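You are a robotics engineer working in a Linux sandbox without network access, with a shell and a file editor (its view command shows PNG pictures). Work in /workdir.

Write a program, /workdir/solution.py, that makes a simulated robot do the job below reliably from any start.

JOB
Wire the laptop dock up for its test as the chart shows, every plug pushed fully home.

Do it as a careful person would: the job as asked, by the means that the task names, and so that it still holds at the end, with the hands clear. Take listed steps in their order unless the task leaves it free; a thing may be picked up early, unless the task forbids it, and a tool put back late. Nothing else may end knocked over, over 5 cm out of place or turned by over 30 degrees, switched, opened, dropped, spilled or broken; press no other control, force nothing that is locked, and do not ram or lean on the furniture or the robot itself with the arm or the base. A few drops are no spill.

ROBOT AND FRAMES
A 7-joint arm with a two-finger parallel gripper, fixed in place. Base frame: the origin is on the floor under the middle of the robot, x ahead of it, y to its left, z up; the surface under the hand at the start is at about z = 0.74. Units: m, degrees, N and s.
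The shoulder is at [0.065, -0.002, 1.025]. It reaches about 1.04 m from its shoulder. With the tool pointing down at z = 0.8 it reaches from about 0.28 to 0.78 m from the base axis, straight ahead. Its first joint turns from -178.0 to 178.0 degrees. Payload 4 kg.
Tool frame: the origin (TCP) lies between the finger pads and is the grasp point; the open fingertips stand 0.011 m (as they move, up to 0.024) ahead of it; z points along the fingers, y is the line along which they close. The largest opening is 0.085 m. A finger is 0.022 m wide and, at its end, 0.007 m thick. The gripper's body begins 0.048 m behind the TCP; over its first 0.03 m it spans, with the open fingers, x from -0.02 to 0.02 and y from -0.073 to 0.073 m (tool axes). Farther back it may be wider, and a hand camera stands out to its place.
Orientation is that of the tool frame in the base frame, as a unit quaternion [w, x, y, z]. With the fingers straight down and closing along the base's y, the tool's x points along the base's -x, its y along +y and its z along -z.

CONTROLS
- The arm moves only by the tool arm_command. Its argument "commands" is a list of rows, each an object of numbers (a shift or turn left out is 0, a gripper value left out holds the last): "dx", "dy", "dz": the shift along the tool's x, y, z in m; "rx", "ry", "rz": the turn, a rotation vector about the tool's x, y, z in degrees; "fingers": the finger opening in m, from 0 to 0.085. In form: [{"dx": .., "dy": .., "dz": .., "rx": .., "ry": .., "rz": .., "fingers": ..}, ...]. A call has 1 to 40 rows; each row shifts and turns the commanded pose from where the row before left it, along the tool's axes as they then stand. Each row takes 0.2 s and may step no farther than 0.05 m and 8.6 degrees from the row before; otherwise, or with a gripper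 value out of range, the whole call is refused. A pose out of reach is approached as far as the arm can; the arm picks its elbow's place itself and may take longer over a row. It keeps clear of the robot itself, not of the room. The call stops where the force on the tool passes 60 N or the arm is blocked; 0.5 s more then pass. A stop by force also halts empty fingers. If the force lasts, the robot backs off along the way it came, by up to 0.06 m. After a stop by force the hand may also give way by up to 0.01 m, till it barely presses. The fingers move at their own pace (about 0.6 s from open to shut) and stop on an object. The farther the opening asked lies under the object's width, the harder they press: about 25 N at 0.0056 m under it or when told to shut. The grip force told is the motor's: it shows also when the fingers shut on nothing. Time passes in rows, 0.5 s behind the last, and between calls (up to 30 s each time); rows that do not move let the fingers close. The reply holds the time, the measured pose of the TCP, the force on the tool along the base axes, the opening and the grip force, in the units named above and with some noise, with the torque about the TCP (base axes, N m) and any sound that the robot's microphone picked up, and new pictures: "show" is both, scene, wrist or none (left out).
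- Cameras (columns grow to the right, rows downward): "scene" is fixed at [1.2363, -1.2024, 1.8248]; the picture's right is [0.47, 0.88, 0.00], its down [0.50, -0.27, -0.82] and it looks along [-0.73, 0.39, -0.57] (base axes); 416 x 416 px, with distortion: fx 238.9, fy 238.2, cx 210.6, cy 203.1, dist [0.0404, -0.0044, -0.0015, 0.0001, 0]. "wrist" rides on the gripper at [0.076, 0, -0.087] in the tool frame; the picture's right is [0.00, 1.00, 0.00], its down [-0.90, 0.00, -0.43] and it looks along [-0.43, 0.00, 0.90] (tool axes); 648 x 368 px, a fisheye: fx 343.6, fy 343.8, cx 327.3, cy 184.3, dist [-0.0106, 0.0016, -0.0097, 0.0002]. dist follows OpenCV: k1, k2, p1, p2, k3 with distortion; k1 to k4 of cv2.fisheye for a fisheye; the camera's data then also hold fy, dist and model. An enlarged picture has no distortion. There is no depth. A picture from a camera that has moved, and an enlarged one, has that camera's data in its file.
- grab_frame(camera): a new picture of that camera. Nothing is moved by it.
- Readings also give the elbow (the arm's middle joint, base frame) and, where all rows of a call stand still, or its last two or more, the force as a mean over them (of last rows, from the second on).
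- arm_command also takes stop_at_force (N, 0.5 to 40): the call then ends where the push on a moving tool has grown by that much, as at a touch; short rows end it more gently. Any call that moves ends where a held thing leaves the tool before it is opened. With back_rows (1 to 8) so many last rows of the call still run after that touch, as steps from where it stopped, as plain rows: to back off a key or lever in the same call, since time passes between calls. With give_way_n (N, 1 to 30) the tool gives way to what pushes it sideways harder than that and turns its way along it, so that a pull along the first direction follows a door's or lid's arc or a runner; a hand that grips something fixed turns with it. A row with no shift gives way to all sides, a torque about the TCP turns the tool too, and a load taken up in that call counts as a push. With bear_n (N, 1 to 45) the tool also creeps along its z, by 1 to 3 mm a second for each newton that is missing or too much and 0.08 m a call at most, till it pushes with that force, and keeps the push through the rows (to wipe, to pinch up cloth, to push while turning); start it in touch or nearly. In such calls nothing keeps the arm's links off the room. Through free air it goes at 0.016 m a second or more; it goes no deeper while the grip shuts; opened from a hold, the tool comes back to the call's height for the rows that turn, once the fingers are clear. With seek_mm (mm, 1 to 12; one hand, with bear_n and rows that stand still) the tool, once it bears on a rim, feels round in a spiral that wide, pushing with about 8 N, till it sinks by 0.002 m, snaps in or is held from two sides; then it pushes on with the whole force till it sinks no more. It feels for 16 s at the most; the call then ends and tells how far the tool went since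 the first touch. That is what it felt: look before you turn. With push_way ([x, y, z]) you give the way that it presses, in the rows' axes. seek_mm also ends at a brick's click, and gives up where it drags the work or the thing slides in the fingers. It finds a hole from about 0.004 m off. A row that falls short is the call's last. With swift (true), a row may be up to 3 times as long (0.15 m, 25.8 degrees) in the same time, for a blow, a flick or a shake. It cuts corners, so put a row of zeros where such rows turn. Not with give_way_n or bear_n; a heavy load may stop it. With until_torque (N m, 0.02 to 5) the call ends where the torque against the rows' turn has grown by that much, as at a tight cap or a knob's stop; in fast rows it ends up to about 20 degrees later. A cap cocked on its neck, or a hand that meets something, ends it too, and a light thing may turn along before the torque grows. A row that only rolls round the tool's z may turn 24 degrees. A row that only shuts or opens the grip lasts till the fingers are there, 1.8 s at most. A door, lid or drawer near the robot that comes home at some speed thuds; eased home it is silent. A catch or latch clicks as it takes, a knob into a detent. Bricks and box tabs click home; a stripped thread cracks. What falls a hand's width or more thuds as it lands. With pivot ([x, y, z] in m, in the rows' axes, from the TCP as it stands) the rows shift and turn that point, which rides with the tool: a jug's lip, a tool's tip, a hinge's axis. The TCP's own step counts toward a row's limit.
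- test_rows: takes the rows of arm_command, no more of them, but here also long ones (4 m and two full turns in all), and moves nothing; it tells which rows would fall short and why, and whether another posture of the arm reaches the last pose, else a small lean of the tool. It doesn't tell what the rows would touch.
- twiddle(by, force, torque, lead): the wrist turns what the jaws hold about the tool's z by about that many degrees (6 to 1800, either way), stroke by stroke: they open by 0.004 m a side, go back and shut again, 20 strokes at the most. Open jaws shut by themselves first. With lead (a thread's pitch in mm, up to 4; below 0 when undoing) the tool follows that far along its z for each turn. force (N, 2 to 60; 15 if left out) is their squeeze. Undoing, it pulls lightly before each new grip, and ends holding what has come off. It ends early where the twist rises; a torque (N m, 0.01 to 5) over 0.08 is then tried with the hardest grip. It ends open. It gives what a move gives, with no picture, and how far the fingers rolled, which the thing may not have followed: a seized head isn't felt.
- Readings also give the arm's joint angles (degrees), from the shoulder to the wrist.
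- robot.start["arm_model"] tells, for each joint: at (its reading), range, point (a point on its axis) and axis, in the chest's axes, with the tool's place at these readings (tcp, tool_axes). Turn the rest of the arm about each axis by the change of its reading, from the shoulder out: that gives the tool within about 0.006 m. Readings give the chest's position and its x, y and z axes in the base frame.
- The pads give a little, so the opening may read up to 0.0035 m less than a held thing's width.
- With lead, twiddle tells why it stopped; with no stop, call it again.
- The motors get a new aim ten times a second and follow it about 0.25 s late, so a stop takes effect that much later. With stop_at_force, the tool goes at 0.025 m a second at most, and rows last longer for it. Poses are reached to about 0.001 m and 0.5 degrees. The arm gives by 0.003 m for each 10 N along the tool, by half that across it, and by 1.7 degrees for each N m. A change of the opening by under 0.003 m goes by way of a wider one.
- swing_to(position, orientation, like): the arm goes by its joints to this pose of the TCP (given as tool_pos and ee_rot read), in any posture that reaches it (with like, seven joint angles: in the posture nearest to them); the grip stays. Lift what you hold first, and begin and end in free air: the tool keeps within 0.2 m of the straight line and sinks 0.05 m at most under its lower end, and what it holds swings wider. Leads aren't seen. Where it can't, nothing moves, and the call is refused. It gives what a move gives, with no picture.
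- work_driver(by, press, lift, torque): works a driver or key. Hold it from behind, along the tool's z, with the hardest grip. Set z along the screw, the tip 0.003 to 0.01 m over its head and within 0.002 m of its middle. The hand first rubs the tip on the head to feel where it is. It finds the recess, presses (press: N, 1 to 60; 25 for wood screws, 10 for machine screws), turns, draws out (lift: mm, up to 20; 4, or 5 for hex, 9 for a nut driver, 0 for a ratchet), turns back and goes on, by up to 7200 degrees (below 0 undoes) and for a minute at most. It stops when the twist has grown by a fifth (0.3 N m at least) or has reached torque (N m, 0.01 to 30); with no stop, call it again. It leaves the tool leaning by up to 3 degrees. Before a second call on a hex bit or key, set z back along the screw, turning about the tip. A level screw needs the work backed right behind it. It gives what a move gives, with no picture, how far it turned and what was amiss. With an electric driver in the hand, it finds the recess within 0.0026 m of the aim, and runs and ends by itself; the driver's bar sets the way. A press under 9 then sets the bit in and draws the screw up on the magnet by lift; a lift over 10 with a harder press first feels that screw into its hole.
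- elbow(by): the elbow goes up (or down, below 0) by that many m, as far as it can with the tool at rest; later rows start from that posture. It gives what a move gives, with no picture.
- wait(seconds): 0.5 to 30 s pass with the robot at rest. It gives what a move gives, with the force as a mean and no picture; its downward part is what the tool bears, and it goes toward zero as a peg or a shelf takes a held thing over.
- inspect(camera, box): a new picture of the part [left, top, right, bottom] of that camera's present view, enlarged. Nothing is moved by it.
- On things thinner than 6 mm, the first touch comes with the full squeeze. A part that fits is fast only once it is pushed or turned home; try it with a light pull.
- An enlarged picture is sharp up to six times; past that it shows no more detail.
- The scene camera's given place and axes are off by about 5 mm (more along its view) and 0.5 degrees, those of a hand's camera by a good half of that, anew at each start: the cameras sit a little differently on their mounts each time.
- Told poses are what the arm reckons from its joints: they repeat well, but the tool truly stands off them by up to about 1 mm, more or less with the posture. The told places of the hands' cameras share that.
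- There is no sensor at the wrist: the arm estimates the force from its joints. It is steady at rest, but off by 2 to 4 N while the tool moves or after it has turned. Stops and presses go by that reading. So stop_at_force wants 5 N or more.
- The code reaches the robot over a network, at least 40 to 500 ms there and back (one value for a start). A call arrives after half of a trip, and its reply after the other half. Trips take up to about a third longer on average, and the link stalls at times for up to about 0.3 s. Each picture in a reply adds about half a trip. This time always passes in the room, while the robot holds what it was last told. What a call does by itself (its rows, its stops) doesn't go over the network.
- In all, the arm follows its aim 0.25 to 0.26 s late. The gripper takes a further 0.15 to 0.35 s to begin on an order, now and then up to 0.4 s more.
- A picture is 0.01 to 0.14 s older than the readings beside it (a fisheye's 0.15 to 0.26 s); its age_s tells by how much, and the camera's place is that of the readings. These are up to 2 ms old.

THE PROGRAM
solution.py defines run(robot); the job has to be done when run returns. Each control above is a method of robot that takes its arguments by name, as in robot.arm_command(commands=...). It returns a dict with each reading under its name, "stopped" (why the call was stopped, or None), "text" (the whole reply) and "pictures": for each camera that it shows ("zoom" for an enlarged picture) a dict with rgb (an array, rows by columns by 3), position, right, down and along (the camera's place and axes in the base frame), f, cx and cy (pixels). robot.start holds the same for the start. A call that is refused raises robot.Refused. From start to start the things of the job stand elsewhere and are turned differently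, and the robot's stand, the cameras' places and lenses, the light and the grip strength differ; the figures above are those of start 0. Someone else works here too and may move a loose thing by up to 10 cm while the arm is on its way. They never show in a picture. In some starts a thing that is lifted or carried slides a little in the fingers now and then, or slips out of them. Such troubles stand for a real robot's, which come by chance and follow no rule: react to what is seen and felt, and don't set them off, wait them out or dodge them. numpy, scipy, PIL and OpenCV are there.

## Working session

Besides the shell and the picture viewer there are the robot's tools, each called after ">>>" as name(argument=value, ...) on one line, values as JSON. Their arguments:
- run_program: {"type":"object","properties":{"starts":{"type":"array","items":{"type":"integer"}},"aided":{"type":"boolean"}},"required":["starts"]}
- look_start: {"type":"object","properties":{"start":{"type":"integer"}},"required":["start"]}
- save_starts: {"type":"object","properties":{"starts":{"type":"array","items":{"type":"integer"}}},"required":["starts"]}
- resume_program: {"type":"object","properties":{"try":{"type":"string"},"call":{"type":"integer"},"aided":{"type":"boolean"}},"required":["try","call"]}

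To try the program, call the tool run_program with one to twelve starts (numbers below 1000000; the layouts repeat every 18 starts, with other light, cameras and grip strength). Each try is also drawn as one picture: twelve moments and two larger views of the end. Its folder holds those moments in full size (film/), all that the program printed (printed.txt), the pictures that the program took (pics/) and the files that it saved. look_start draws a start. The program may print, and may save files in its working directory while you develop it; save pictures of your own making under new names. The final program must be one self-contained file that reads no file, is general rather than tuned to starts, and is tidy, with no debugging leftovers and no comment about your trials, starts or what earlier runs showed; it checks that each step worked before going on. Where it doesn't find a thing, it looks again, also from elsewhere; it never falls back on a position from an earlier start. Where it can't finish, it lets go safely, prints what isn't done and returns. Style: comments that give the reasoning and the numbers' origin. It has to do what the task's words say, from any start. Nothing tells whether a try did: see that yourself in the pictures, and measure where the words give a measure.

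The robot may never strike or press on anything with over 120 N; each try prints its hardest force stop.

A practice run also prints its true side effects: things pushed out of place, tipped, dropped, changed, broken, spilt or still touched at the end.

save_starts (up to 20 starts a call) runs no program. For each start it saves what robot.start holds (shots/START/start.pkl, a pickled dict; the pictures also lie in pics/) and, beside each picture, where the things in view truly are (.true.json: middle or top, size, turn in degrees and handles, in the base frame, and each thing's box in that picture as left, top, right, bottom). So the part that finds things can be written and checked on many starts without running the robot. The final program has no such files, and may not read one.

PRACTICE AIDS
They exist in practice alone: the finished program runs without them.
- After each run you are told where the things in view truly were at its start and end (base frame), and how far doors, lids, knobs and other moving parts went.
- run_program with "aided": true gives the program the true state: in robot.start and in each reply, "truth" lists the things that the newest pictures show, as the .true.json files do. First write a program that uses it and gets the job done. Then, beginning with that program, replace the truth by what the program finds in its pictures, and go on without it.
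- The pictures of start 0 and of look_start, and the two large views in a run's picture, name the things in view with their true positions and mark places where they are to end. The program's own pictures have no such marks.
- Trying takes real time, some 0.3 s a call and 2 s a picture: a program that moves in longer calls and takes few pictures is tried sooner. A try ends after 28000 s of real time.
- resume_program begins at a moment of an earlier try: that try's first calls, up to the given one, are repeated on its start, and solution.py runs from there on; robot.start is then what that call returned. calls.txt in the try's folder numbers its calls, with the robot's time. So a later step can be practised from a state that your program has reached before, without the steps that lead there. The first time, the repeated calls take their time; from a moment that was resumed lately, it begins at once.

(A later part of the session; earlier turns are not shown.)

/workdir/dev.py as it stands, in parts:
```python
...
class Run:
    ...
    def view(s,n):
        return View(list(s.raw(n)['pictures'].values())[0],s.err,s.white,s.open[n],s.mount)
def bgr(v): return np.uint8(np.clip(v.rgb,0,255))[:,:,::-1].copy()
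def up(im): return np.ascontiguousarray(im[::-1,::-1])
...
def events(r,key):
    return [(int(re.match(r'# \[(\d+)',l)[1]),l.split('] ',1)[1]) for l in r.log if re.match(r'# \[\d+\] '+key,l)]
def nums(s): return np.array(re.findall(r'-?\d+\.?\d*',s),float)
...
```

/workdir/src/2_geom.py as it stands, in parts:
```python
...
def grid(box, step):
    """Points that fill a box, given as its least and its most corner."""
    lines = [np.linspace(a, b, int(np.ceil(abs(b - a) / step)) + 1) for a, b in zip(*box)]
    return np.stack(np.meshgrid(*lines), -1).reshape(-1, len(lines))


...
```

>>> run_program(starts=[1,2,3,4,5,6,7,8,10,11,12,13], aided=true)

```text
start 1: the program ran to its end; ended at 475 s after 229 calls; force stops 0; side effects: none; picture: runs/009_start1/film.png
truly, at the start (base frame, m): yellow network lead middle [0.187, 0.4, 0.743]; yellow network plug middle [0.242, 0.455, 0.746], turned -74.0 degrees; yellow network plug middle [0.263, 0.383, 0.746], turned -74.0 degrees; black video lead middle [0.159, 0.366, 0.742]; black video plug middle [0.142, 0.538, 0.745], turned -47.0 degrees; black video plug middle [0.329, 0.334, 0.745], turned -47.0 degrees; blue data lead middle [0.403, 0.17, 0.743]; blue data plug middle [0.424, 0.25, 0.745], turned -49.0 degrees; blue data plug middle [0.485, 0.179, 0.745], turned -49.0 degrees; red power lead middle [0.336, 0.129, 0.742]; red power plug middle [0.373, 0.305, 0.745], turned -66.0 degrees; red power plug middle [0.491, 0.037, 0.745], turned -66.0 degrees; wiring chart middle [0.559, 0.489, 0.915], turned -46.0 degrees
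truly, at the end (base frame, m): yellow network lead middle [0.262, 0.392, 0.775]; yellow network plug middle [0.283, 0.466, 0.782], turned -45.0 degrees; yellow network plug middle [0.336, 0.413, 0.782], turned -45.0 degrees; black video lead middle [0.195, 0.404, 0.756]; black video plug middle [0.365, 0.377, 0.782], turned -45.0 degrees; blue data lead middle [0.415, 0.231, 0.776]; blue data plug middle [0.431, 0.312, 0.782], turned -45.0 degrees; blue data plug middle [0.496, 0.246, 0.782], turned -45.0 degrees; red power lead middle [0.429, 0.167, 0.757]; red power plug middle [0.398, 0.344, 0.782], turned -45.0 degrees; red power plug middle [0.605, 0.137, 0.782], turned -45.0 degrees; blue banded hard disk middle [0.612, -0.084, 0.796], turned -45.0 degrees; red banded hard disk middle [0.641, -0.114, 0.796], turned -45.0 degrees; yellow banded hard disk middle [0.671, -0.144, 0.796], turned -45.0 degrees; wiring chart middle [0.559, 0.489, 0.915], turned -46.0 degrees; drive rack middle [0.656, -0.129, 0.752], turned -45.0 degrees
All eight plugs are home.

start 2: the program ran to its end; ended at 489 s after 240 calls; force stops 0; side effects: none; picture: runs/009_start2/film.png
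truly, at the start (base frame, m): yellow network lead middle [0.294, 0.401, 0.743]; yellow network plug middle [0.303, 0.478, 0.746], turned -35.0 degrees; yellow network plug middle [0.364, 0.435, 0.746], turned -35.0 degrees; black video lead middle [0.248, 0.403, 0.742]; black video plug middle [0.409, 0.341, 0.745], turned -58.0 degrees; blue data lead middle [0.507, 0.187, 0.743]; blue data plug middle [0.511, 0.27, 0.745], turned -37.0 degrees; blue data plug middle [0.585, 0.214, 0.745], turned -37.0 degrees; red power lead middle [0.484, 0.099, 0.739]; red power plug middle [0.417, 0.266, 0.745], turned -33.0 degrees; red power plug middle [0.664, 0.108, 0.745], turned -33.0 degrees; blue banded hard disk middle [0.718, -0.049, 0.796], turned -45.0 degrees; red banded hard disk middle [0.747, -0.078, 0.796], turned -45.0 degrees; grooved wall middle [0.698, -0.172, 0.771], turned -45.0 degrees; grooved wall middle [0.654, -0.216, 0.771], turned -45.0 degrees; yellow banded hard disk middle [0.777, -0.108, 0.796], turned -45.0 degrees
truly, at the end (base frame, m): yellow network lead middle [0.368, 0.427, 0.776]; yellow network plug middle [0.389, 0.502, 0.782], turned -45.0 degrees; yellow network plug middle [0.443, 0.448, 0.782], turned -45.0 degrees; black video lead middle [0.302, 0.438, 0.757]; black video plug middle [0.471, 0.412, 0.782], turned -45.0 degrees; blue data lead middle [0.521, 0.266, 0.777]; blue data plug middle [0.537, 0.347, 0.782], turned -45.0 degrees; blue data plug middle [0.603, 0.281, 0.782], turned -45.0 degrees; red power lead middle [0.534, 0.204, 0.757]; red power plug middle [0.504, 0.38, 0.782], turned -45.0 degrees; red power plug middle [0.712, 0.173, 0.782], turned -45.0 degrees; blue banded hard disk middle [0.718, -0.049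, 0.796], turned -45.0 degrees; red banded hard disk middle [0.747, -0.078, 0.796], turned -45.0 degrees; yellow banded hard disk middle [0.777, -0.108, 0.796], turned -45.0 degrees; drive rack middle [0.762, -0.093, 0.752], turned -45.0 degrees; wiring chart middle [0.626, 0.527, 0.915], turned -47.0 degrees
All eight plugs are home.

start 3: the program ran to its end; ended at 437 s after 223 calls; force stops 0; side effects: none; picture: runs/009_start3/film.png
truly, at the start (base frame, m): yellow network lead middle [0.329, 0.3, 0.747]; yellow network plug middle [0.326, 0.382, 0.746], turned -27.0 degrees; yellow network plug middle [0.407, 0.33, 0.749], turned -43.0 degrees; black video lead middle [0.28, 0.303, 0.742]; black video plug middle [0.224, 0.468, 0.745], turned -32.0 degrees; black video plug middle [0.453, 0.316, 0.745], turned -36.0 degrees; blue data lead middle [0.459, 0.119, 0.746]; blue data plug middle [0.465, 0.201, 0.745], turned -38.0 degrees; blue data plug middle [0.537, 0.146, 0.745], turned -37.0 degrees; red power lead middle [0.51, 0.095, 0.742]; red power plug middle [0.484, 0.274, 0.745], turned -46.0 degrees; wiring chart middle [0.689, 0.464, 0.915], turned -45.0 degrees
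truly, at the end (base frame, m): yellow network lead middle [0.368, 0.356, 0.78]; yellow network plug middle [0.39, 0.431, 0.782], turned -45.0 degrees; yellow network plug middle [0.443, 0.378, 0.782], turned -45.0 degrees; black video lead middle [0.302, 0.368, 0.756]; black video plug middle [0.472, 0.341, 0.782], turned -45.0 degrees; blue data lead middle [0.521, 0.195, 0.778]; blue data plug middle [0.537, 0.276, 0.782], turned -45.0 degrees; blue data plug middle [0.603, 0.211, 0.782], turned -45.0 degrees; red power lead middle [0.535, 0.133, 0.757]; red power plug middle [0.504, 0.309, 0.782], turned -45.0 degrees; red power plug middle [0.712, 0.102, 0.782], turned -45.0 degrees; blue banded hard disk middle [0.718, -0.12, 0.796], turned -45.0 degrees; red banded hard disk middle [0.747, -0.149, 0.796], turned -45.0 degrees; yellow banded hard disk middle [0.777, -0.179, 0.796], turned -45.0 degrees; drive rack middle [0.762, -0.164, 0.752], turned -45.0 degrees; wiring chart middle [0.689, 0.464, 0.915], turned -45.0 degrees
All eight plugs are home.

start 4: the program ran to its end; ended at 840 s after 393 calls; force stops 0; side effects: none; picture: runs/009_start4/film.png
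truly, at the start (base frame, m): yellow network lead middle [0.332, 0.401, 0.743]; yellow network plug middle [0.348, 0.477, 0.746], turned -40.0 degrees; yellow network plug middle [0.405, 0.429, 0.746], turned -40.0 degrees; black video lead middle [0.23, 0.373, 0.742]; black video plug middle [0.253, 0.544, 0.745], turned -61.0 degrees; black video plug middle [0.387, 0.302, 0.745], turned -60.0 degrees; blue data lead middle [0.429, 0.184, 0.743]; blue data plug middle [0.433, 0.267, 0.745], turned -37.0 degrees; blue data plug middle [0.507, 0.211, 0.745], turned -37.0 degrees; red power lead middle [0.391, 0.17, 0.731]; red power plug middle [0.374, 0.347, 0.746], turned -50.0 degrees; red power plug middle [0.564, 0.124, 0.746], turned -48.0 degrees; blue banded hard disk middle [0.718, -0.049, 0.796], turned -45.0 degrees; red banded hard disk middle [0.747, -0.078, 0.796], turned -45.0 degrees; grooved wall middle [0.698, -0.172, 0.771], turned -45.0 degrees; yellow banded hard disk middle [0.777, -0.108, 0.796], turned -45.0 degrees
truly, at the end (base frame, m): yellow network lead middle [0.367, 0.427, 0.777]; yellow network plug middle [0.39, 0.501, 0.782], turned -45.0 degrees; yellow network plug middle [0.442, 0.448, 0.783], turned -45.0 degrees; black video lead middle [0.377, 0.442, 0.776]; black video plug middle [0.471, 0.412, 0.782], turned -45.0 degrees; blue data lead middle [0.522, 0.266, 0.777]; blue data plug middle [0.537, 0.347, 0.782], turned -45.0 degrees; blue data plug middle [0.603, 0.281, 0.782], turned -45.0 degrees; red power lead middle [0.53, 0.223, 0.771]; red power plug middle [0.503, 0.379, 0.783], turned -47.0 degrees; red power plug middle [0.711, 0.173, 0.782], turned -45.0 degrees; blue banded hard disk middle [0.718,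 -0.049, 0.796], turned -45.0 degrees; wiring chart middle [0.708, 0.475, 0.915], turned -37.0 degrees; red banded hard disk middle [0.747, -0.078, 0.796], turned -45.0 degrees; yellow banded hard disk middle [0.777, -0.108, 0.796], turned -45.0 degrees; drive rack middle [0.762, -0.093, 0.752], turned -45.0 degrees
dock POWER: a finger met something beside the plug.
dock POWER: a finger met something beside the plug.
dock POWER: a finger met something beside the plug.
dock POWER: a finger met something beside the plug.
dock POWER: a finger met something beside the plug.
dock POWER: a finger met something beside the plug.
dock POWER: a finger met something beside the plug.
dock POWER: the plug cannot be made out in the fingers.
dock VIDEO: a finger met something beside the plug.
All eight plugs are home.

start 5: the program ran to its end; ended at 430 s after 215 calls; force stops 0; side effects: none; picture: runs/009_start5/film.png
truly, at the start (base frame, m): yellow network lead middle [0.124, 0.473, 0.743]; yellow network plug middle [0.087, 0.541, 0.746], turned -1.0 degrees; yellow network plug middle [0.162, 0.541, 0.746], turned -1.0 degrees; black video lead middle [0.032, 0.378, 0.742]; black video plug middle [-0.074, 0.515, 0.745], turned -15.0 degrees; black video plug middle [0.193, 0.441, 0.745], turned -15.0 degrees; blue data lead middle [0.291, 0.38, 0.746]; blue data plug middle [0.257, 0.456, 0.746], turned -10.0 degrees; blue data plug middle [0.349, 0.439, 0.746], turned -9.0 degrees; red power lead middle [0.369, 0.407, 0.742]; red power plug middle [0.238, 0.531, 0.745], turned -8.0 degrees; red power plug middle [0.528, 0.491, 0.745], turned -8.0 degrees; wiring chart middle [0.173, 0.783, 0.915], turned -6.0 degrees
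truly, at the end (base frame, m): yellow network lead middle [0.109, 0.512, 0.776]; yellow network plug middle [0.071, 0.58, 0.782], turned 0.0 degrees; yellow network plug middle [0.146, 0.58, 0.782], turned 0.0 degrees; black video lead middle [0.053, 0.474, 0.756]; black video plug middle [0.192, 0.575, 0.782], turned 0.0 degrees; blue data lead middle [0.331, 0.507, 0.777]; blue data plug middle [0.284, 0.575, 0.782], turned 0.0 degrees; blue data plug middle [0.377, 0.575, 0.782], turned 0.0 degrees; red power lead middle [0.385, 0.472, 0.757]; red power plug middle [0.238, 0.575, 0.782], turned 0.0 degrees; red power plug middle [0.531, 0.575, 0.782], turned 0.0 degrees; blue banded hard disk middle [0.692, 0.423, 0.796], turned 0.0 degrees; red banded hard disk middle [0.734, 0.423, 0.796], turned 0.0 degrees; yellow banded hard disk middle [0.776, 0.423, 0.796], turned 0.0 degrees; drive rack middle [0.755, 0.423, 0.752], turned 0.0 degrees; green banded hard disk middle [0.818, 0.423, 0.796], turned 0.0 degrees
All eight plugs are home.

start 6: the program ran to its end; ended at 671 s after 280 calls; force stops 0; side effects: none; picture: runs/009_start6/film.png
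truly, at the start (base frame, m): yellow network lead middle [0.373, 0.429, 0.743]; yellow network plug middle [0.397, 0.503, 0.746], turned -47.0 degrees; yellow network plug middle [0.448, 0.448, 0.746], turned -47.0 degrees; black video lead middle [0.314, 0.426, 0.742]; black video plug middle [0.278, 0.595, 0.745], turned -41.0 degrees; black video plug middle [0.486, 0.413, 0.745], turned -41.0 degrees; blue data lead middle [0.549, 0.266, 0.743]; blue data plug middle [0.56, 0.348, 0.745], turned -41.0 degrees; blue data plug middle [0.629, 0.287, 0.745], turned -41.0 degrees; red power lead middle [0.501, 0.147, 0.738]; red power plug middle [0.409, 0.302, 0.745], turned -24.0 degrees; red power plug middle [0.676, 0.183, 0.745], turned -24.0 degrees; blue port board middle [0.046, 0.728, 0.758], turned -45.0 degrees; charging board middle [0.105, 0.787, 0.76], turned -45.0 degrees; laptop ram board middle [-0.012, 0.783, 0.756], turned -45.0 degrees; pink parts rest middle [0.037, 0.787, 0.747], turned -45.0 degrees
truly, at the end (base frame, m): yellow network lead middle [0.403, 0.462, 0.776]; yellow network plug middle [0.425, 0.537, 0.782], turned -45.0 degrees; yellow network plug middle [0.478, 0.484, 0.782], turned -45.0 degrees; black video lead middle [0.338, 0.473, 0.755]; black video plug middle [0.507, 0.447, 0.781], turned -45.0 degrees; blue data lead middle [0.557, 0.301, 0.777]; blue data plug middle [0.572, 0.382, 0.782], turned -45.0 degrees; blue data plug middle [0.638, 0.317, 0.782], turned -45.0 degrees; red power lead middle [0.57, 0.239, 0.757]; red power plug middle [0.54, 0.415, 0.782], turned -45.0 degrees; red power plug middle [0.747, 0.208, 0.782], turned -45.0 degrees; blue banded hard disk middle [0.753, -0.013, 0.796], turned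 -45.0 degrees; red banded hard disk middle [0.783, -0.043, 0.796], turned -45.0 degrees; yellow banded hard disk middle [0.812, -0.073, 0.796], turned -45.0 degrees; drive rack middle [0.798, -0.058, 0.752], turned -45.0 degrees; green banded hard disk middle [0.842, -0.103, 0.796], turned -45.0 degrees
All eight plugs are home.

start 7: the program ran to its end; ended at 441 s after 228 calls; force stops 0; side effects: none; picture: runs/009_start7/film.png
truly, at the start (base frame, m): yellow network lead middle [0.368, 0.337, 0.743]; yellow network plug middle [0.367, 0.415, 0.746], turned -28.0 degrees; yellow network plug middle [0.434, 0.38, 0.746], turned -28.0 degrees; black video lead middle [0.27, 0.358, 0.742]; black video plug middle [0.284, 0.53, 0.745], turned -58.0 degrees; black video plug middle [0.431, 0.295, 0.745], turned -58.0 degrees; blue data lead middle [0.535, 0.156, 0.743]; blue data plug middle [0.534, 0.238, 0.745], turned -33.0 degrees; blue data plug middle [0.612, 0.187, 0.745], turned -33.0 degrees; red power lead middle [0.543, 0.131, 0.742]; red power plug middle [0.534, 0.311, 0.745], turned -52.0 degrees; red power plug middle [0.716, 0.082, 0.745], turned -52.0 degrees; blue banded hard disk middle [0.753, -0.084, 0.796], turned -45.0 degrees; grooved wall middle [0.689, -0.251, 0.771], turned -45.0 degrees; red banded hard disk middle [0.783, -0.114, 0.796], turned -45.0 degrees; grooved wall middle [0.733, -0.207, 0.771], turned -45.0 degrees
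truly, at the end (base frame, m): yellow network lead middle [0.403, 0.391, 0.776]; yellow network plug middle [0.425, 0.466, 0.782], turned -45.0 degrees; yellow network plug middle [0.478, 0.413, 0.782], turned -45.0 degrees; black video lead middle [0.338, 0.403, 0.756]; black video plug middle [0.507, 0.377, 0.782], turned -45.0 degrees; blue data lead middle [0.557, 0.231, 0.776]; blue data plug middle [0.572, 0.312, 0.782], turned -45.0 degrees; blue data plug middle [0.638, 0.246, 0.782], turned -45.0 degrees; red power lead middle [0.57, 0.169, 0.757]; red power plug middle [0.54, 0.345, 0.782], turned -45.0 degrees; red power plug middle [0.747, 0.137, 0.782], turned -45.0 degrees; blue banded hard disk middle [0.753, -0.084, 0.796], turned -45.0 degrees; red banded hard disk middle [0.783, -0.114, 0.796], turned -45.0 degrees; yellow banded hard disk middle [0.812, -0.144, 0.796], turned -45.0 degrees; drive rack middle [0.798, -0.129, 0.752], turned -45.0 degrees; green banded hard disk middle [0.842, -0.173, 0.796], turned -45.0 degrees
All eight plugs are home.

start 8: the program ran to its end; ended at 560 s after 239 calls; force stops 0; side effects: none; picture: runs/009_start8/film.png
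truly, at the start (base frame, m): yellow network lead middle [0.44, 0.321, 0.743]; yellow network plug middle [0.443, 0.399, 0.746], turned -31.0 degrees; yellow network plug middle [0.508, 0.36, 0.746], turned -31.0 degrees; black video lead middle [0.375, 0.346, 0.742]; black video plug middle [0.334, 0.514, 0.745], turned -40.0 degrees; black video plug middle [0.548, 0.337, 0.745], turned -40.0 degrees; blue data lead middle [0.614, 0.194, 0.743]; blue data plug middle [0.627, 0.276, 0.745], turned -44.0 degrees; blue data plug middle [0.695, 0.211, 0.745], turned -44.0 degrees; red power lead middle [0.551, 0.108, 0.74]; red power plug middle [0.564, 0.287, 0.745], turned -59.0 degrees; red power plug middle [0.716, 0.037, 0.745], turned -59.0 degrees
truly, at the end (base frame, m): yellow network lead middle [0.474, 0.392, 0.776]; yellow network plug middle [0.496, 0.466, 0.782], turned -45.0 degrees; yellow network plug middle [0.549, 0.413, 0.782], turned -45.0 degrees; black video lead middle [0.409, 0.403, 0.756]; black video plug middle [0.578, 0.377, 0.782], turned -45.0 degrees; blue data lead middle [0.628, 0.231, 0.777]; blue data plug middle [0.643, 0.312, 0.782], turned -45.0 degrees; blue data plug middle [0.709, 0.246, 0.782], turned -45.0 degrees; red power lead middle [0.641, 0.168, 0.757]; red power plug middle [0.61, 0.345, 0.782], turned -45.0 degrees; red power plug middle [0.818, 0.137, 0.782], turned -45.0 degrees; blue banded hard disk middle [0.824, -0.084, 0.796], turned -45.0 degrees; red banded hard disk middle [0.853, -0.114, 0.796], turned -45.0 degrees; yellow banded hard disk middle [0.883, -0.144, 0.796], turned -45.0 degrees; drive rack middle [0.868, -0.129, 0.752], turned -45.0 degrees; green banded hard disk middle [0.913, -0.173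, 0.796], turned -45.0 degrees
All eight plugs are home.

start 10: the program ran to its end; ended at 599 s after 273 calls; force stops 0; side effects: none; picture: runs/009_start10/film.png
truly, at the start (base frame, m): yellow network lead middle [0.28, 0.381, 0.743]; yellow network plug middle [0.307, 0.454, 0.746], turned -49.0 degrees; yellow network plug middle [0.357, 0.398, 0.746], turned -48.0 degrees; black video lead middle [0.217, 0.369, 0.737]; black video plug middle [0.193, 0.54, 0.745], turned -46.0 degrees; black video plug middle [0.387, 0.342, 0.745], turned -46.0 degrees; blue data lead middle [0.495, 0.203, 0.743]; blue data plug middle [0.526, 0.28, 0.745], turned -56.0 degrees; blue data plug middle [0.578, 0.203, 0.745], turned -56.0 degrees; red power lead middle [0.444, 0.121, 0.732]; red power plug middle [0.391, 0.292, 0.746], turned -39.0 degrees; red power plug middle [0.621, 0.111, 0.745], turned -38.0 degrees; blue banded hard disk middle [0.718, -0.049, 0.796], turned -45.0 degrees; red banded hard disk middle [0.747, -0.078, 0.796], turned -45.0 degrees
truly, at the end (base frame, m): yellow network lead middle [0.368, 0.427, 0.776]; yellow network plug middle [0.39, 0.502, 0.782], turned -45.0 degrees; yellow network plug middle [0.443, 0.448, 0.782], turned -45.0 degrees; black video lead middle [0.302, 0.438, 0.756]; black video plug middle [0.472, 0.412, 0.782], turned -45.0 degrees; blue data lead middle [0.521, 0.266, 0.778]; blue data plug middle [0.537, 0.347, 0.782], turned -45.0 degrees; blue data plug middle [0.603, 0.281, 0.782], turned -45.0 degrees; red power lead middle [0.535, 0.204, 0.758]; red power plug middle [0.504, 0.38, 0.782], turned -45.0 degrees; red power plug middle [0.711, 0.173, 0.782], turned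 -45.0 degrees; blue banded hard disk middle [0.718, -0.049, 0.796], turned -45.0 degrees; red banded hard disk middle [0.747, -0.078, 0.796], turned -45.0 degrees; yellow banded hard disk middle [0.777, -0.108, 0.796], turned -45.0 degrees; drive rack middle [0.762, -0.093, 0.752], turned -45.0 degrees; green banded hard disk middle [0.807, -0.138, 0.796], turned -45.0 degrees
All eight plugs are home.

start 11: the program ran to its end; ended at 496 s after 228 calls; force stops 0; side effects: none; picture: runs/009_start11/film.png
truly, at the start (base frame, m): yellow network lead middle [0.263, 0.251, 0.745]; yellow network plug middle [0.292, 0.323, 0.746], turned -51.0 degrees; yellow network plug middle [0.34, 0.265, 0.747], turned -52.0 degrees; black video lead middle [0.237, 0.311, 0.743]; black video plug middle [0.209, 0.482, 0.745], turned -44.0 degrees; black video plug middle [0.408, 0.289, 0.745], turned -44.0 degrees; blue data lead middle [0.431, 0.074, 0.743]; blue data plug middle [0.416, 0.154, 0.745], turned -25.0 degrees; blue data plug middle [0.5, 0.119, 0.745], turned -23.0 degrees; red power lead middle [0.442, 0.046, 0.742]; red power plug middle [0.44, 0.226, 0.745], turned -50.0 degrees; red power plug middle [0.613, -0.009, 0.745], turned -54.0 degrees; blue banded hard disk middle [0.682, -0.155, 0.796], turned -45.0 degrees; red banded hard disk middle [0.712, -0.185, 0.796], turned -45.0 degrees; grooved wall middle [0.619, -0.322, 0.771], turned -45.0 degrees; grooved wall middle [0.663, -0.278, 0.771], turned -45.0 degrees
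truly, at the end (base frame, m): yellow network lead middle [0.333, 0.321, 0.774]; yellow network plug middle [0.354, 0.395, 0.782], turned -45.0 degrees; yellow network plug middle [0.407, 0.342, 0.782], turned -45.0 degrees; black video lead middle [0.269, 0.351, 0.767]; black video plug middle [0.436, 0.306, 0.782], turned -45.0 degrees; blue data lead middle [0.486, 0.16, 0.777]; blue data plug middle [0.501, 0.241, 0.782], turned -45.0 degrees; blue data plug middle [0.567, 0.175, 0.782], turned -45.0 degrees; red power lead middle [0.5, 0.098, 0.756]; red power plug middle [0.469, 0.274, 0.782], turned -45.0 degrees; red power plug middle [0.676, 0.067, 0.782], turned -45.0 degrees; blue banded hard disk middle [0.682, -0.155, 0.796], turned -45.0 degrees; red banded hard disk middle [0.712, -0.185, 0.796], turned -45.0 degrees; yellow banded hard disk middle [0.742, -0.214, 0.796], turned -45.0 degrees; wiring chart middle [0.643, 0.417, 0.915], turned -43.0 degrees; drive rack middle [0.727, -0.199, 0.752], turned -45.0 degrees
All eight plugs are home.

start 12: the program ran to its end; ended at 426 s after 212 calls; force stops 0; side effects: none; picture: runs/009_start12/film.png
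truly, at the start (base frame, m): yellow network lead middle [0.327, 0.243, 0.743]; yellow network plug middle [0.303, 0.317, 0.746], turned -11.0 degrees; yellow network plug middle [0.377, 0.303, 0.746], turned -11.0 degrees; black video lead middle [0.219, 0.254, 0.742]; black video plug middle [0.24, 0.425, 0.745], turned -60.0 degrees; black video plug middle [0.378, 0.185, 0.745], turned -60.0 degrees; blue data lead middle [0.495, 0.093, 0.743]; blue data plug middle [0.51, 0.174, 0.745], turned -45.0 degrees; blue data plug middle [0.576, 0.108, 0.745], turned -45.0 degrees; red power lead middle [0.46, -0.044, 0.731]; red power plug middle [0.38, 0.118, 0.746], turned -29.0 degrees; red power plug middle [0.637, -0.024, 0.745], turned -29.0 degrees; blue banded hard disk middle [0.718, -0.19, 0.796], turned -45.0 degrees; red banded hard disk middle [0.747, -0.22, 0.796], turned -45.0 degrees; grooved wall middle [0.654, -0.357, 0.771], turned -45.0 degrees; grooved wall middle [0.698, -0.313, 0.771], turned -45.0 degrees
truly, at the end (base frame, m): yellow network lead middle [0.368, 0.285, 0.776]; yellow network plug middle [0.39, 0.36, 0.782], turned -45.0 degrees; yellow network plug middle [0.443, 0.307, 0.782], turned -45.0 degrees; black video lead middle [0.303, 0.297, 0.757]; black video plug middle [0.472, 0.271, 0.782], turned -45.0 degrees; blue data lead middle [0.521, 0.125, 0.779]; blue data plug middle [0.537, 0.206, 0.782], turned -45.0 degrees; blue data plug middle [0.603, 0.14, 0.783], turned -45.0 degrees; red power lead middle [0.534, 0.063, 0.757]; red power plug middle [0.504, 0.238, 0.782], turned -45.0 degrees; red power plug middle [0.712, 0.031, 0.782], turned -45.0 degrees; blue banded hard disk middle [0.718, -0.19, 0.796],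 turned -45.0 degrees; wiring chart middle [0.701, 0.335, 0.915], turned -38.0 degrees; red banded hard disk middle [0.747, -0.22, 0.796], turned -45.0 degrees; yellow banded hard disk middle [0.777, -0.25, 0.796], turned -45.0 degrees; drive rack middle [0.762, -0.235, 0.752], turned -45.0 degrees
All eight plugs are home.

start 13: the program ran to its end; ended at 483 s after 237 calls; force stops 0; side effects: none; picture: runs/009_start13/film.png
truly, at the start (base frame, m): yellow network lead middle [0.326, 0.402, 0.743]; yellow network plug middle [0.355, 0.474, 0.746], turned -50.0 degrees; yellow network plug middle [0.403, 0.417, 0.746], turned -50.0 degrees; black video lead middle [0.214, 0.403, 0.742]; black video plug middle [0.235, 0.574, 0.745], turned -60.0 degrees; black video plug middle [0.372, 0.333, 0.745], turned -60.0 degrees; blue data lead middle [0.501, 0.213, 0.743]; blue data plug middle [0.507, 0.295, 0.745], turned -39.0 degrees; blue data plug middle [0.58, 0.237, 0.745], turned -39.0 degrees; red power lead middle [0.488, 0.15, 0.742]; red power plug middle [0.448, 0.325, 0.745], turned -42.0 degrees; red power plug middle [0.667, 0.13, 0.745], turned -42.0 degrees
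truly, at the end (base frame, m): yellow network lead middle [0.368, 0.427, 0.776]; yellow network plug middle [0.39, 0.501, 0.782], turned -45.0 degrees; yellow network plug middle [0.443, 0.448, 0.782], turned -45.0 degrees; black video lead middle [0.302, 0.438, 0.756]; black video plug middle [0.472, 0.412, 0.782], turned -45.0 degrees; blue data lead middle [0.522, 0.266, 0.777]; blue data plug middle [0.537, 0.347, 0.782], turned -45.0 degrees; blue data plug middle [0.603, 0.281, 0.782], turned -45.0 degrees; red power lead middle [0.535, 0.203, 0.757]; red power plug middle [0.504, 0.38, 0.782], turned -45.0 degrees; red power plug middle [0.712, 0.173, 0.782], turned -45.0 degrees; blue banded hard disk middle [0.718, -0.049, 0.796], turned -45.0 degrees; red banded hard disk middle [0.747, -0.078, 0.796], turned -45.0 degrees; yellow banded hard disk middle [0.777, -0.108, 0.796], turned -45.0 degrees; drive rack middle [0.762, -0.093, 0.752], turned -45.0 degrees; green banded hard disk middle [0.807, -0.138, 0.796], turned -45.0 degrees
All eight plugs are home.
```

```bash
cd /workdir; cat > st.py <<'EOF'
from dev import *
for d in sorted(glob.glob(f'runs/{sys.argv[1]}*'),key=lambda d:int(d.split('start')[1])):
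    r=Run(d); o=d.split('_')[1]+': '
    H=[(n,l.split()[1],nums(l)) for n,l in events(r,'hold')]
    o+=f'holds {len(H)} minq {min(h[2][6]+h[2][7] for h in H):.2f} '+' '.join(f'[{n} {c} y{x[1]:.0f} z{x[2]:.0f} p{x[3]:.0f}]' for n,c,x in H if abs(x[1])>2.5 or abs(x[2])>2 or abs(x[3])>4)
    P=[(n,nums(l),'snap' in l) for n,l in events(r,'push')]
    first=[x[2] for n,x,s in P if x[0]==0.006]; o+=f' first {min(first):.1f}..{max(first):.1f} pushes {len(P)} nosnap {[n for n,x,s in P if x[0]>0.006 and not s]} Fmax {max(x[5] for n,x,s in P):.0f}'
    S=[(n,nums(l.split("[")[1])) for n,l in events(r,'seat')][-8:]
    o+=f' seat {min(x[1] for n,x in S):.1f}..{max(x[1] for n,x in S):.1f} q {min(x[3] for n,x in S):.2f} nosock {len(events(r,"socket None"))} looks {len(events(r,"loose"))} swings {sum("swing_to" in l for l in r.log)}'
    C=[nums(l) for n,l in events(r,'close')]; o+=f' closeq {min(x[-2]+x[-1] for x in C):.2f}'
    o+=' heard '+str({m[1] for l in r.log if (m:=re.search(r'heard: (\w+)',l))}-{'snap'} or '')+' TR '+str([n for n,l in events(r,'TROUBLE')])
    print(o)
EOF
python3 st.py 009; cat > pv.py <<'EOF'
from dev import *
r=Run(glob.glob('runs/'+sys.argv[1])[0]); cols=int(sys.argv[2]); ims=[]; W=1500//cols
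for n in map(int,sys.argv[3:]):
    n=max(p for p in r.pics if p<=n)
    im=up(bgr(r.view(n))); im=cv2.resize(im,(W,W*im.shape[0]//im.shape[1]),interpolation=cv2.INTER_AREA); cv2.putText(im,str(n),(3,14),0,0.5,(0,255,255),1); ims.append(im)
cv2.imwrite('v/a.png',vw.grid(ims,cols))
EOF
grep 'options\|TROUBLE\|loose\| grip ' runs/009_start4/log.txt | cut -c1-260 | sed "s/'//g" | head -44
```

```text
start1: holds 8 minq 1.83  first 2.8..5.7 pushes 16 nosnap [] Fmax 20 seat 0.3..1.7 q 0.94 nosock 0 looks 14 swings 23 closeq 1.98 heard  TR []
start2: holds 8 minq 1.84  first 2.6..5.9 pushes 16 nosnap [] Fmax 18 seat -0.1..0.9 q 0.90 nosock 0 looks 14 swings 32 closeq 1.93 heard  TR []
start3: holds 8 minq 1.84  first 3.2..5.6 pushes 16 nosnap [] Fmax 20 seat -0.1..1.2 q 0.87 nosock 0 looks 12 swings 22 closeq 1.98 heard  TR []
start4: holds 10 minq 0.53 [285 red y-0 z-4 p-16] first 3.3..4.4 pushes 18 nosnap [] Fmax 20 seat -0.9..0.7 q 0.70 nosock 0 looks 24 swings 43 closeq 1.42 heard {'pop'} TR [185, 215, 226, 237, 248, 259, 270, 285, 343]
start5: holds 8 minq 1.87  first 2.8..5.5 pushes 16 nosnap [] Fmax 19 seat 0.3..0.5 q 0.83 nosock 0 looks 14 swings 10 closeq 1.97 heard  TR []
start6: holds 8 minq 1.65  first 2.6..6.2 pushes 16 nosnap [] Fmax 20 seat 0.2..1.0 q 0.91 nosock 0 looks 14 swings 63 closeq 1.97 heard  TR []
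start7: holds 8 minq 1.84 [63 yellow y-0 z-0 p-4] first 2.2..5.6 pushes 16 nosnap [] Fmax 19 seat -0.0..0.6 q 0.94 nosock 0 looks 12 swings 26 closeq 1.81 heard  TR []
start8: holds 8 minq 1.84  first 2.9..5.4 pushes 16 nosnap [] Fmax 20 seat 0.5..0.8 q 0.96 nosock 0 looks 14 swings 31 closeq 1.99 heard  TR []
start10: holds 8 minq 1.88  first 1.8..4.5 pushes 25 nosnap [198, 199, 200, 228, 229, 230, 263, 264, 265] Fmax 35 seat -1.6..0.5 q 0.89 nosock 0 looks 14 swings 31 closeq 1.86 heard  TR []
start11: holds 8 minq 1.86 [148 blue y6 z0 p1] first 3.0..5.3 pushes 16 nosnap [] Fmax 19 seat 0.2..1.5 q 0.93 nosock 0 looks 12 swings 25 closeq 1.84 heard  TR []
start12: holds 8 minq 1.84 [105 blue y3 z-2 p1] first 2.5..5.3 pushes 16 nosnap [] Fmax 17 seat 0.5..1.1 q 0.88 nosock 0 looks 14 swings 9 closeq 1.97 heard  TR []
start13: holds 8 minq 1.75  first 2.8..5.8 pushes 16 nosnap [] Fmax 20 seat 0.2..0.9 q 0.91 nosock 0 looks 14 swings 30 closeq 1.73 heard  TR []
# [37] loose [(yellow, 2.64, [-0.083, -0.041], 5), (blue, 3.18, [0.142, -0.119], 7), (blue, 2.87, [0.049, -0.132], 8), (black, 2.93, [-0.001, -0.139], -15), (black, 1.21, [-0.03, -0.236], 160), (red, 2.78, [0.248, -0.139], -5), (red, 2.59, [-0.04
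# [39] loose [(yellow, 2.96, [-0.157, -0.047], 5), (yellow, 2.82, [-0.081, -0.041], 2), (blue, 3.18, [0.142, -0.119], 7), (blue, 2.87, [0.049, -0.132], 8), (black, 3.13, [-0.267, -0.063], -15), (black, 3.03, [-0.0, -0.139], -15), (red, 2.95, [-0.
# [39] options [(dock NET, 0.0), (switch 2, 3.3), (dock DATA, 0.6), (disk DATA, 3.9), (dock VIDEO, 1.2), (monitor VIDEO, 1.5), (dock POWER, 1.8), (supply 19 V, 2.1)]
# [42] grip [0.3983 0.421  0.7657] 0.0 0.0241 [-0.0161 -0.      0.0249] 11.5551
# [58] loose [(yellow, 2.98, [-0.158, -0.045], 22), (blue, 2.7, [0.051, -0.132], 7), (blue, 2.59, [0.14, -0.119], 12), (black, 3.13, [-0.267, -0.063], -15), (black, 3.08, [0.0, -0.139], -16), (red, 2.96, [-0.044, -0.117], -6)]
# [60] loose [(yellow, 2.98, [-0.158, -0.045], 22), (blue, 3.18, [0.142, -0.119], 7), (blue, 2.83, [0.049, -0.132], 9), (black, 3.13, [-0.267, -0.063], -15), (black, 3.08, [0.0, -0.139], -16), (red, 2.96, [-0.044, -0.117], -6), (red, 2.57, [0.248
# [60] options [(switch 2, 0.0), (dock DATA, 0.3), (disk DATA, 3.6), (dock VIDEO, 0.9), (monitor VIDEO, 1.2), (dock POWER, 1.5), (supply 19 V, 1.8)]
# [63] grip [0.3472 0.4684 0.7663] 0.0 0.0251 [-0.0161 -0.      0.0249] 11.3901
# [79] loose [(blue, 2.55, [0.052, -0.132], 6), (blue, 2.15, [0.139, -0.12], 13), (black, 3.12, [-0.267, -0.063], -15), (black, 2.97, [-0.0, -0.139], -16), (red, 2.83, [-0.044, -0.116], -5)]
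# [81] loose [(blue, 3.19, [0.142, -0.119], 7), (blue, 2.69, [0.049, -0.132], 9), (black, 3.12, [-0.267, -0.063], -15), (black, 2.97, [-0.0, -0.139], -16), (red, 2.83, [-0.044, -0.116], -5), (red, 2.24, [0.247, -0.14], -4)]
# [81] options [(dock DATA, 0.0), (disk DATA, 3.3), (dock VIDEO, 0.6), (monitor VIDEO, 0.9), (dock POWER, 1.2), (supply 19 V, 1.5)]
# [84] grip [0.4284 0.2629 0.7657] 0.0 0.025 [-0.0161  0.      0.0264] 11.7041
# [100] loose [(blue, 3.16, [0.193, -0.083], -41), (black, 2.89, [-0.001, -0.139], -15), (black, 1.19, [-0.032, -0.238], 155), (red, 2.59, [-0.045, -0.117], -6), (red, 2.08, [0.248, -0.14], -5)]
# [102] loose [(blue, 3.16, [0.193, -0.083], -41), (black, 3.14, [-0.267, -0.063], -15), (black, 3.02, [0.0, -0.139], -16), (red, 2.95, [-0.044, -0.116], -6), (red, 2.08, [0.248, -0.14], -5)]
# [102] options [(disk DATA, 0.0), (dock VIDEO, 0.3), (monitor VIDEO, 0.6), (dock POWER, 0.9), (supply 19 V, 1.2)]
# [105] grip [0.5567 0.2117 0.7656] 0.0 0.025 [-0.0161  0.      0.0264] 11.7774
# [126] loose [(black, 2.85, [-0.0, -0.138], -16), (black, 1.26, [-0.03, -0.236], 159), (red, 2.78, [0.248, -0.139], -5), (red, 2.46, [-0.044, -0.116], -6)]
# [130] loose [(black, 3.13, [-0.267, -0.062], -15), (black, 2.89, [0.0, -0.138], -16), (red, 2.93, [-0.044, -0.115], -6), (red, 2.78, [0.248, -0.139], -5)]
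# [130] options [(dock VIDEO, 0.0), (monitor VIDEO, 0.3), (dock POWER, 0.6), (supply 19 V, 0.9)]
# [133] grip [0.3838 0.3    0.7654] 0.0 0.029 [-0.0161 -0.      0.0258] 11.9632
# [149] loose [(black, 1.17, [-0.074, -0.24], -72), (red, 2.44, [0.249, -0.139], -5), (red, 2.21, [-0.046, -0.116], -3)]
# [151] loose [(black, 3.06, [-0.267, -0.062], -15), (red, 2.57, [-0.044, -0.115], -6), (red, 2.44, [0.249, -0.139], -5)]
# [151] options [(monitor VIDEO, 0.0), (dock POWER, 0.3), (supply 19 V, 0.6)]
# [159] grip [0.2475 0.5418 0.7656] 0.0 0.0291 [-0.0161  0.      0.0258] 11.6423
# [180] loose [(red, 2.67, [0.248, -0.139], -4), (red, 2.29, [-0.045, -0.115], -7)]
# [180] options [(dock POWER, 0.0), (supply 19 V, 0.3)]
# [183] grip [0.3703 0.3448 0.7661] 0.0 0.0201 [-0.0161 -0.      0.026 ] 10.7373
# [185] TROUBLE dock POWER a finger met something beside the plug
# [191] loose [(red, 2.76, [0.248, -0.139], -4), (red, 1.85, [-0.047, -0.116], -3)]
# [191] options [(dock POWER, 1.5), (supply 19 V, 0.3)]
# [194] grip [0.5602 0.1209 0.7659] 0.0 0.0206 [-0.0161  0.      0.026 ] 11.7683
# [210] loose [(red, 1.96, [-0.048, -0.118], 33)]
# [210] options [(dock POWER, 1.5)]
# [213] grip [0.3778 0.3373 0.7657] 0.0 0.0201 [-0.0161  0.      0.026 ] 12.1513
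# [215] TROUBLE dock POWER a finger met something beside the plug
# [221] loose [(red, 2.08, [-0.047, -0.118], 34)]
# [221] options [(dock POWER, 3.0)]
# [224] grip [0.379  0.3397 0.7681] -0.0857 0.02 [-0.0165  0.      0.0257] 3.8931
# [226] TROUBLE dock POWER a finger met something beside the plug
# [232] loose [(red, 2.03, [-0.048, -0.119], 35)]
# [232] options [(dock POWER, 4.5)]
# [235] grip [0.3773 0.3363 0.7656] 0.0 0.02 [-0.0161 -0.      0.026 ] 11.9591
# [237] TROUBLE dock POWER a finger met something beside the plug
# [243] loose [(red, 2.04, [-0.049, -0.12], 35)]
```

```bash
cd /workdir && python3 pv.py 009_start4 3 37 126 149 180 191 210 275 295 340 ; cp v/a.png v/b.png; python3 pv.py 009_start4 5 183 213 224 279 285; python3 -c "
import cv2,numpy as np; cv2.imwrite('v/a.png',np.vstack([cv2.imread('v/b.png'),cv2.imread('v/a.png')]))"; grep '^#' runs/009_start4/log.txt | sed -n '/\[270\]/,$p' | grep -v 'options\|socket' | cut -c1-130 | sed "s/'//g"; grep -n 'heard: pop' runs/009_start4/log.txt | cut -c1-30; echo; grep '^#' runs/009_start10/log.txt | sed -n '/\[19[0-9]\]/,$p' | grep 'push\|seat\|hold' | cut -c1-130
```

```text
# [270] TROUBLE dock POWER a finger met something beside the plug
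# [274] seat dock POWER [-0.1535  3.4285  0.0031] 0.0 0.2059
# [276] loose [(red, 2.13, [-0.047, -0.121], 38)]
# [278] close red [0.3797 0.3531 0.7368] [-0.0367 -0.134   0.0041] [-18.6389  -6.4661  37.4296] 0.7835 0.7059
# [279] grip [0.3774 0.3361 0.7707] 0.3595 0.02 [-0.0161  0.      0.026 ] 7.3754
# [285] hold red [ 0.0668 -0.1913 -3.8725] [-15.5522  -0.0045  -0.0406] 0.0 0.5294
# [285] TROUBLE dock POWER the plug cannot be made out in the fingers
# [289] seat dock POWER [0.0579 3.4524 0.0052] 0.0 0.1765
# [291] loose [(red, 2.62, [-0.043, -0.118], 36)]
# [293] close red [0.3847 0.3548 0.7427] [-0.0339 -0.13    0.0047] [-0.0448  0.0418 37.0231] 1.0 1.0
# [294] grip [0.3821 0.3362 0.7681] -0.3274 0.02 [-0.0165 -0.      0.0257] 3.9713
# [300] hold red [-0.5975  0.0135  1.1972] [-0.8977 -0.091   0.3288] 1.0 1.0
# [302] push 0.006 [-2.6481  3.4809 -0.4116] [ 5.1793  9.7314 -0.1   ] []
# [303] push 0.017 [-2.6335  9.4293 -0.4746] [ 3.2262 15.0155 -3.62  ] [snap]
# [308] seat dock POWER [-0.0742  0.004  -0.1854] 0.8796 1.0
# [315] seat monitor VIDEO [ 0.6316 -0.7946  0.029 ] 0.8651 1.0
# [317] seat switch 2 [-0.3848  0.3918 -0.1303] 0.9905 1.0
# [319] seat dock NET [-0.5217  0.6486 -0.0035] 0.8667 1.0
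# [321] seat dock VIDEO [ 0.4482 -4.1946 -0.0071] 0.1032 0.1364
# [323] seat dock POWER [-0.2577 -0.323  -0.0858] 0.8704 1.0
# [325] seat dock DATA [-0.0816  0.3688 -0.2202] 1.0 1.0
# [332] seat disk DATA [ 0.1695  0.5425 -0.1872] 0.9914 1.0
# [334] seat supply 19 V [-0.1065  0.2875  0.0033] 0.9815 1.0
# [338] loose [(black, 2.2, [-0.03, -0.01], 29)]
# [340] close black [0.4703 0.4228 0.7453] [-0.0238 -0.023   0.0073] [  3.8446 -16.4438  26.2204] 0.6186 1.0
# [341] grip [0.4588 0.3884 0.7682] 11.1 0.0273 [-0.0258  0.      0.0332] 19.9869
# [343] TROUBLE dock VIDEO a finger met something beside the plug
# [347] seat dock VIDEO [-0.1679 -2.6583  0.0146] 0.0556 0.1818
# [349] loose [(black, 2.45, [-0.008, -0.009], 1)]
# [351] close black [0.4865 0.408  0.7443] [-0.009  -0.0236  0.0066] [-1.0962 -9.2142  0.1436] 0.7632 0.6591
# [352] grip [0.4585 0.3798 0.768 ] 10.5093 0.0265 [-0.0243 -0.      0.0383] 26.897
# [358] hold black [ 0.0626 -0.1799 -0.409 ] [-0.1138  0.1112 -0.1408] 0.8333 0.6364
# [360] push 0.006 [-0.2678  3.3189  0.4047] [ 0.4313  6.6746 -1.74  ] []
# [361] push 0.017 [ 0.2659  8.7425 -1.0934] [-0.9735 15.5432 -5.36  ] [snap]
# [366] seat dock VIDEO [-0.0699  0.6033  0.0368] 0.8571 1.0
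# [373] seat monitor VIDEO [ 0.375  -0.9344  0.005 ] 0.9444 1.0
# [375] seat switch 2 [-0.4378  0.7401 -0.0355] 0.9905 1.0
# [377] seat dock NET [-0.5454  0.6765 -0.0164] 0.9238 1.0
# [379] seat dock VIDEO [-0.4213 -0.2565  0.0245] 0.8571 1.0
# [381] seat dock POWER [ 0.3151 -0.4517  0.0042] 0.7037 1.0
# [383] seat dock DATA [-0.1822  0.0658 -0.2481] 1.0 1.0
# [390] seat disk DATA [ 0.2156  0.4377 -0.1925] 1.0 1.0
# [392] seat supply 19 V [-0.0129  0.4822 -0.072 ] 1.0 1.0
# [393] real seconds 1024.3467 cpu 49.6144
442:306 arm_command rows=5 {} 

# [194] seat dock POWER [ 1.1072 -1.5491 -0.0265] 1.0 1.0
# [198] push 0.017 [-0.7043  7.9168  0.1853] [ 1.2161 17.4429 -7.24  ] []
# [199] push 0.021 [-0.7908  7.9437  0.1121] [ 2.1608 26.7755 -9.68  ] []
# [200] push 0.025 [-0.807   7.8985  0.1406] [  3.0547  35.0405 -12.28  ] []
# [205] seat dock POWER [ 1.687  -1.2438 -0.0478] 0.9259 1.0
# [216] hold red [ 1.796  -0.4003  0.7034] [-0.2404 -0.0048  0.0558] 1.0 1.0
# [218] push 0.006 [0.3557 1.7788 1.8276] [ 1.4616  9.9189 -5.92  ] []
# [219] push 0.017 [0.378  5.8958 1.7979] [ 6.9906 21.1694 -8.22  ] ['snap']
# [224] seat supply 19 V [ 1.0867 -1.8905 -0.0177] 0.9815 1.0
# [228] push 0.017 [-0.8893  7.0688  0.521 ] [ 5.9329 17.7553 -7.19  ] []
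# [229] push 0.021 [-0.8492  7.1039  0.5229] [ 9.7911 27.2542 -9.12  ] []
# [230] push 0.025 [-0.8766  7.0779  0.3691] [  9.5989  32.0486 -10.75  ] []
# [235] seat supply 19 V [ 1.0949 -1.0611 -0.0017] 0.9537 1.0
# [242] seat monitor VIDEO [0.6647 0.2417 0.1294] 0.8889 1.0
# [244] seat switch 2 [ 0.5139  0.5215 -0.0499] 1.0 1.0
# [246] seat dock NET [ 0.333   0.1535 -0.1255] 1.0 1.0
# [248] seat dock VIDEO [0.4522 0.3444 0.1416] 1.0 1.0
# [250] seat dock POWER [ 1.0409  0.1827 -0.1788] 1.0 1.0
# [252] seat dock DATA [ 0.767  -0.0328 -0.2237] 0.9914 1.0
# [259] seat disk DATA [ 1.179  -1.6023 -0.041 ] 0.9397 1.0
# [263] push 0.017 [-0.8961  6.6363 -0.0327] [ 4.6003 20.8612 -7.88  ] []
# [264] push 0.021 [-0.7269  6.3984 -0.1838] [  5.3226  27.599  -10.85  ] []
# [265] push 0.025 [-0.6028  6.4896 -0.0543] [  6.6187  35.1776 -12.97  ] []
# [270] seat disk DATA [ 1.2881 -1.4814 -0.0355] 0.8879 1.0
# [272] seat supply 19 V [ 1.035  -1.3721 -0.0149] 0.9352 1.0
```

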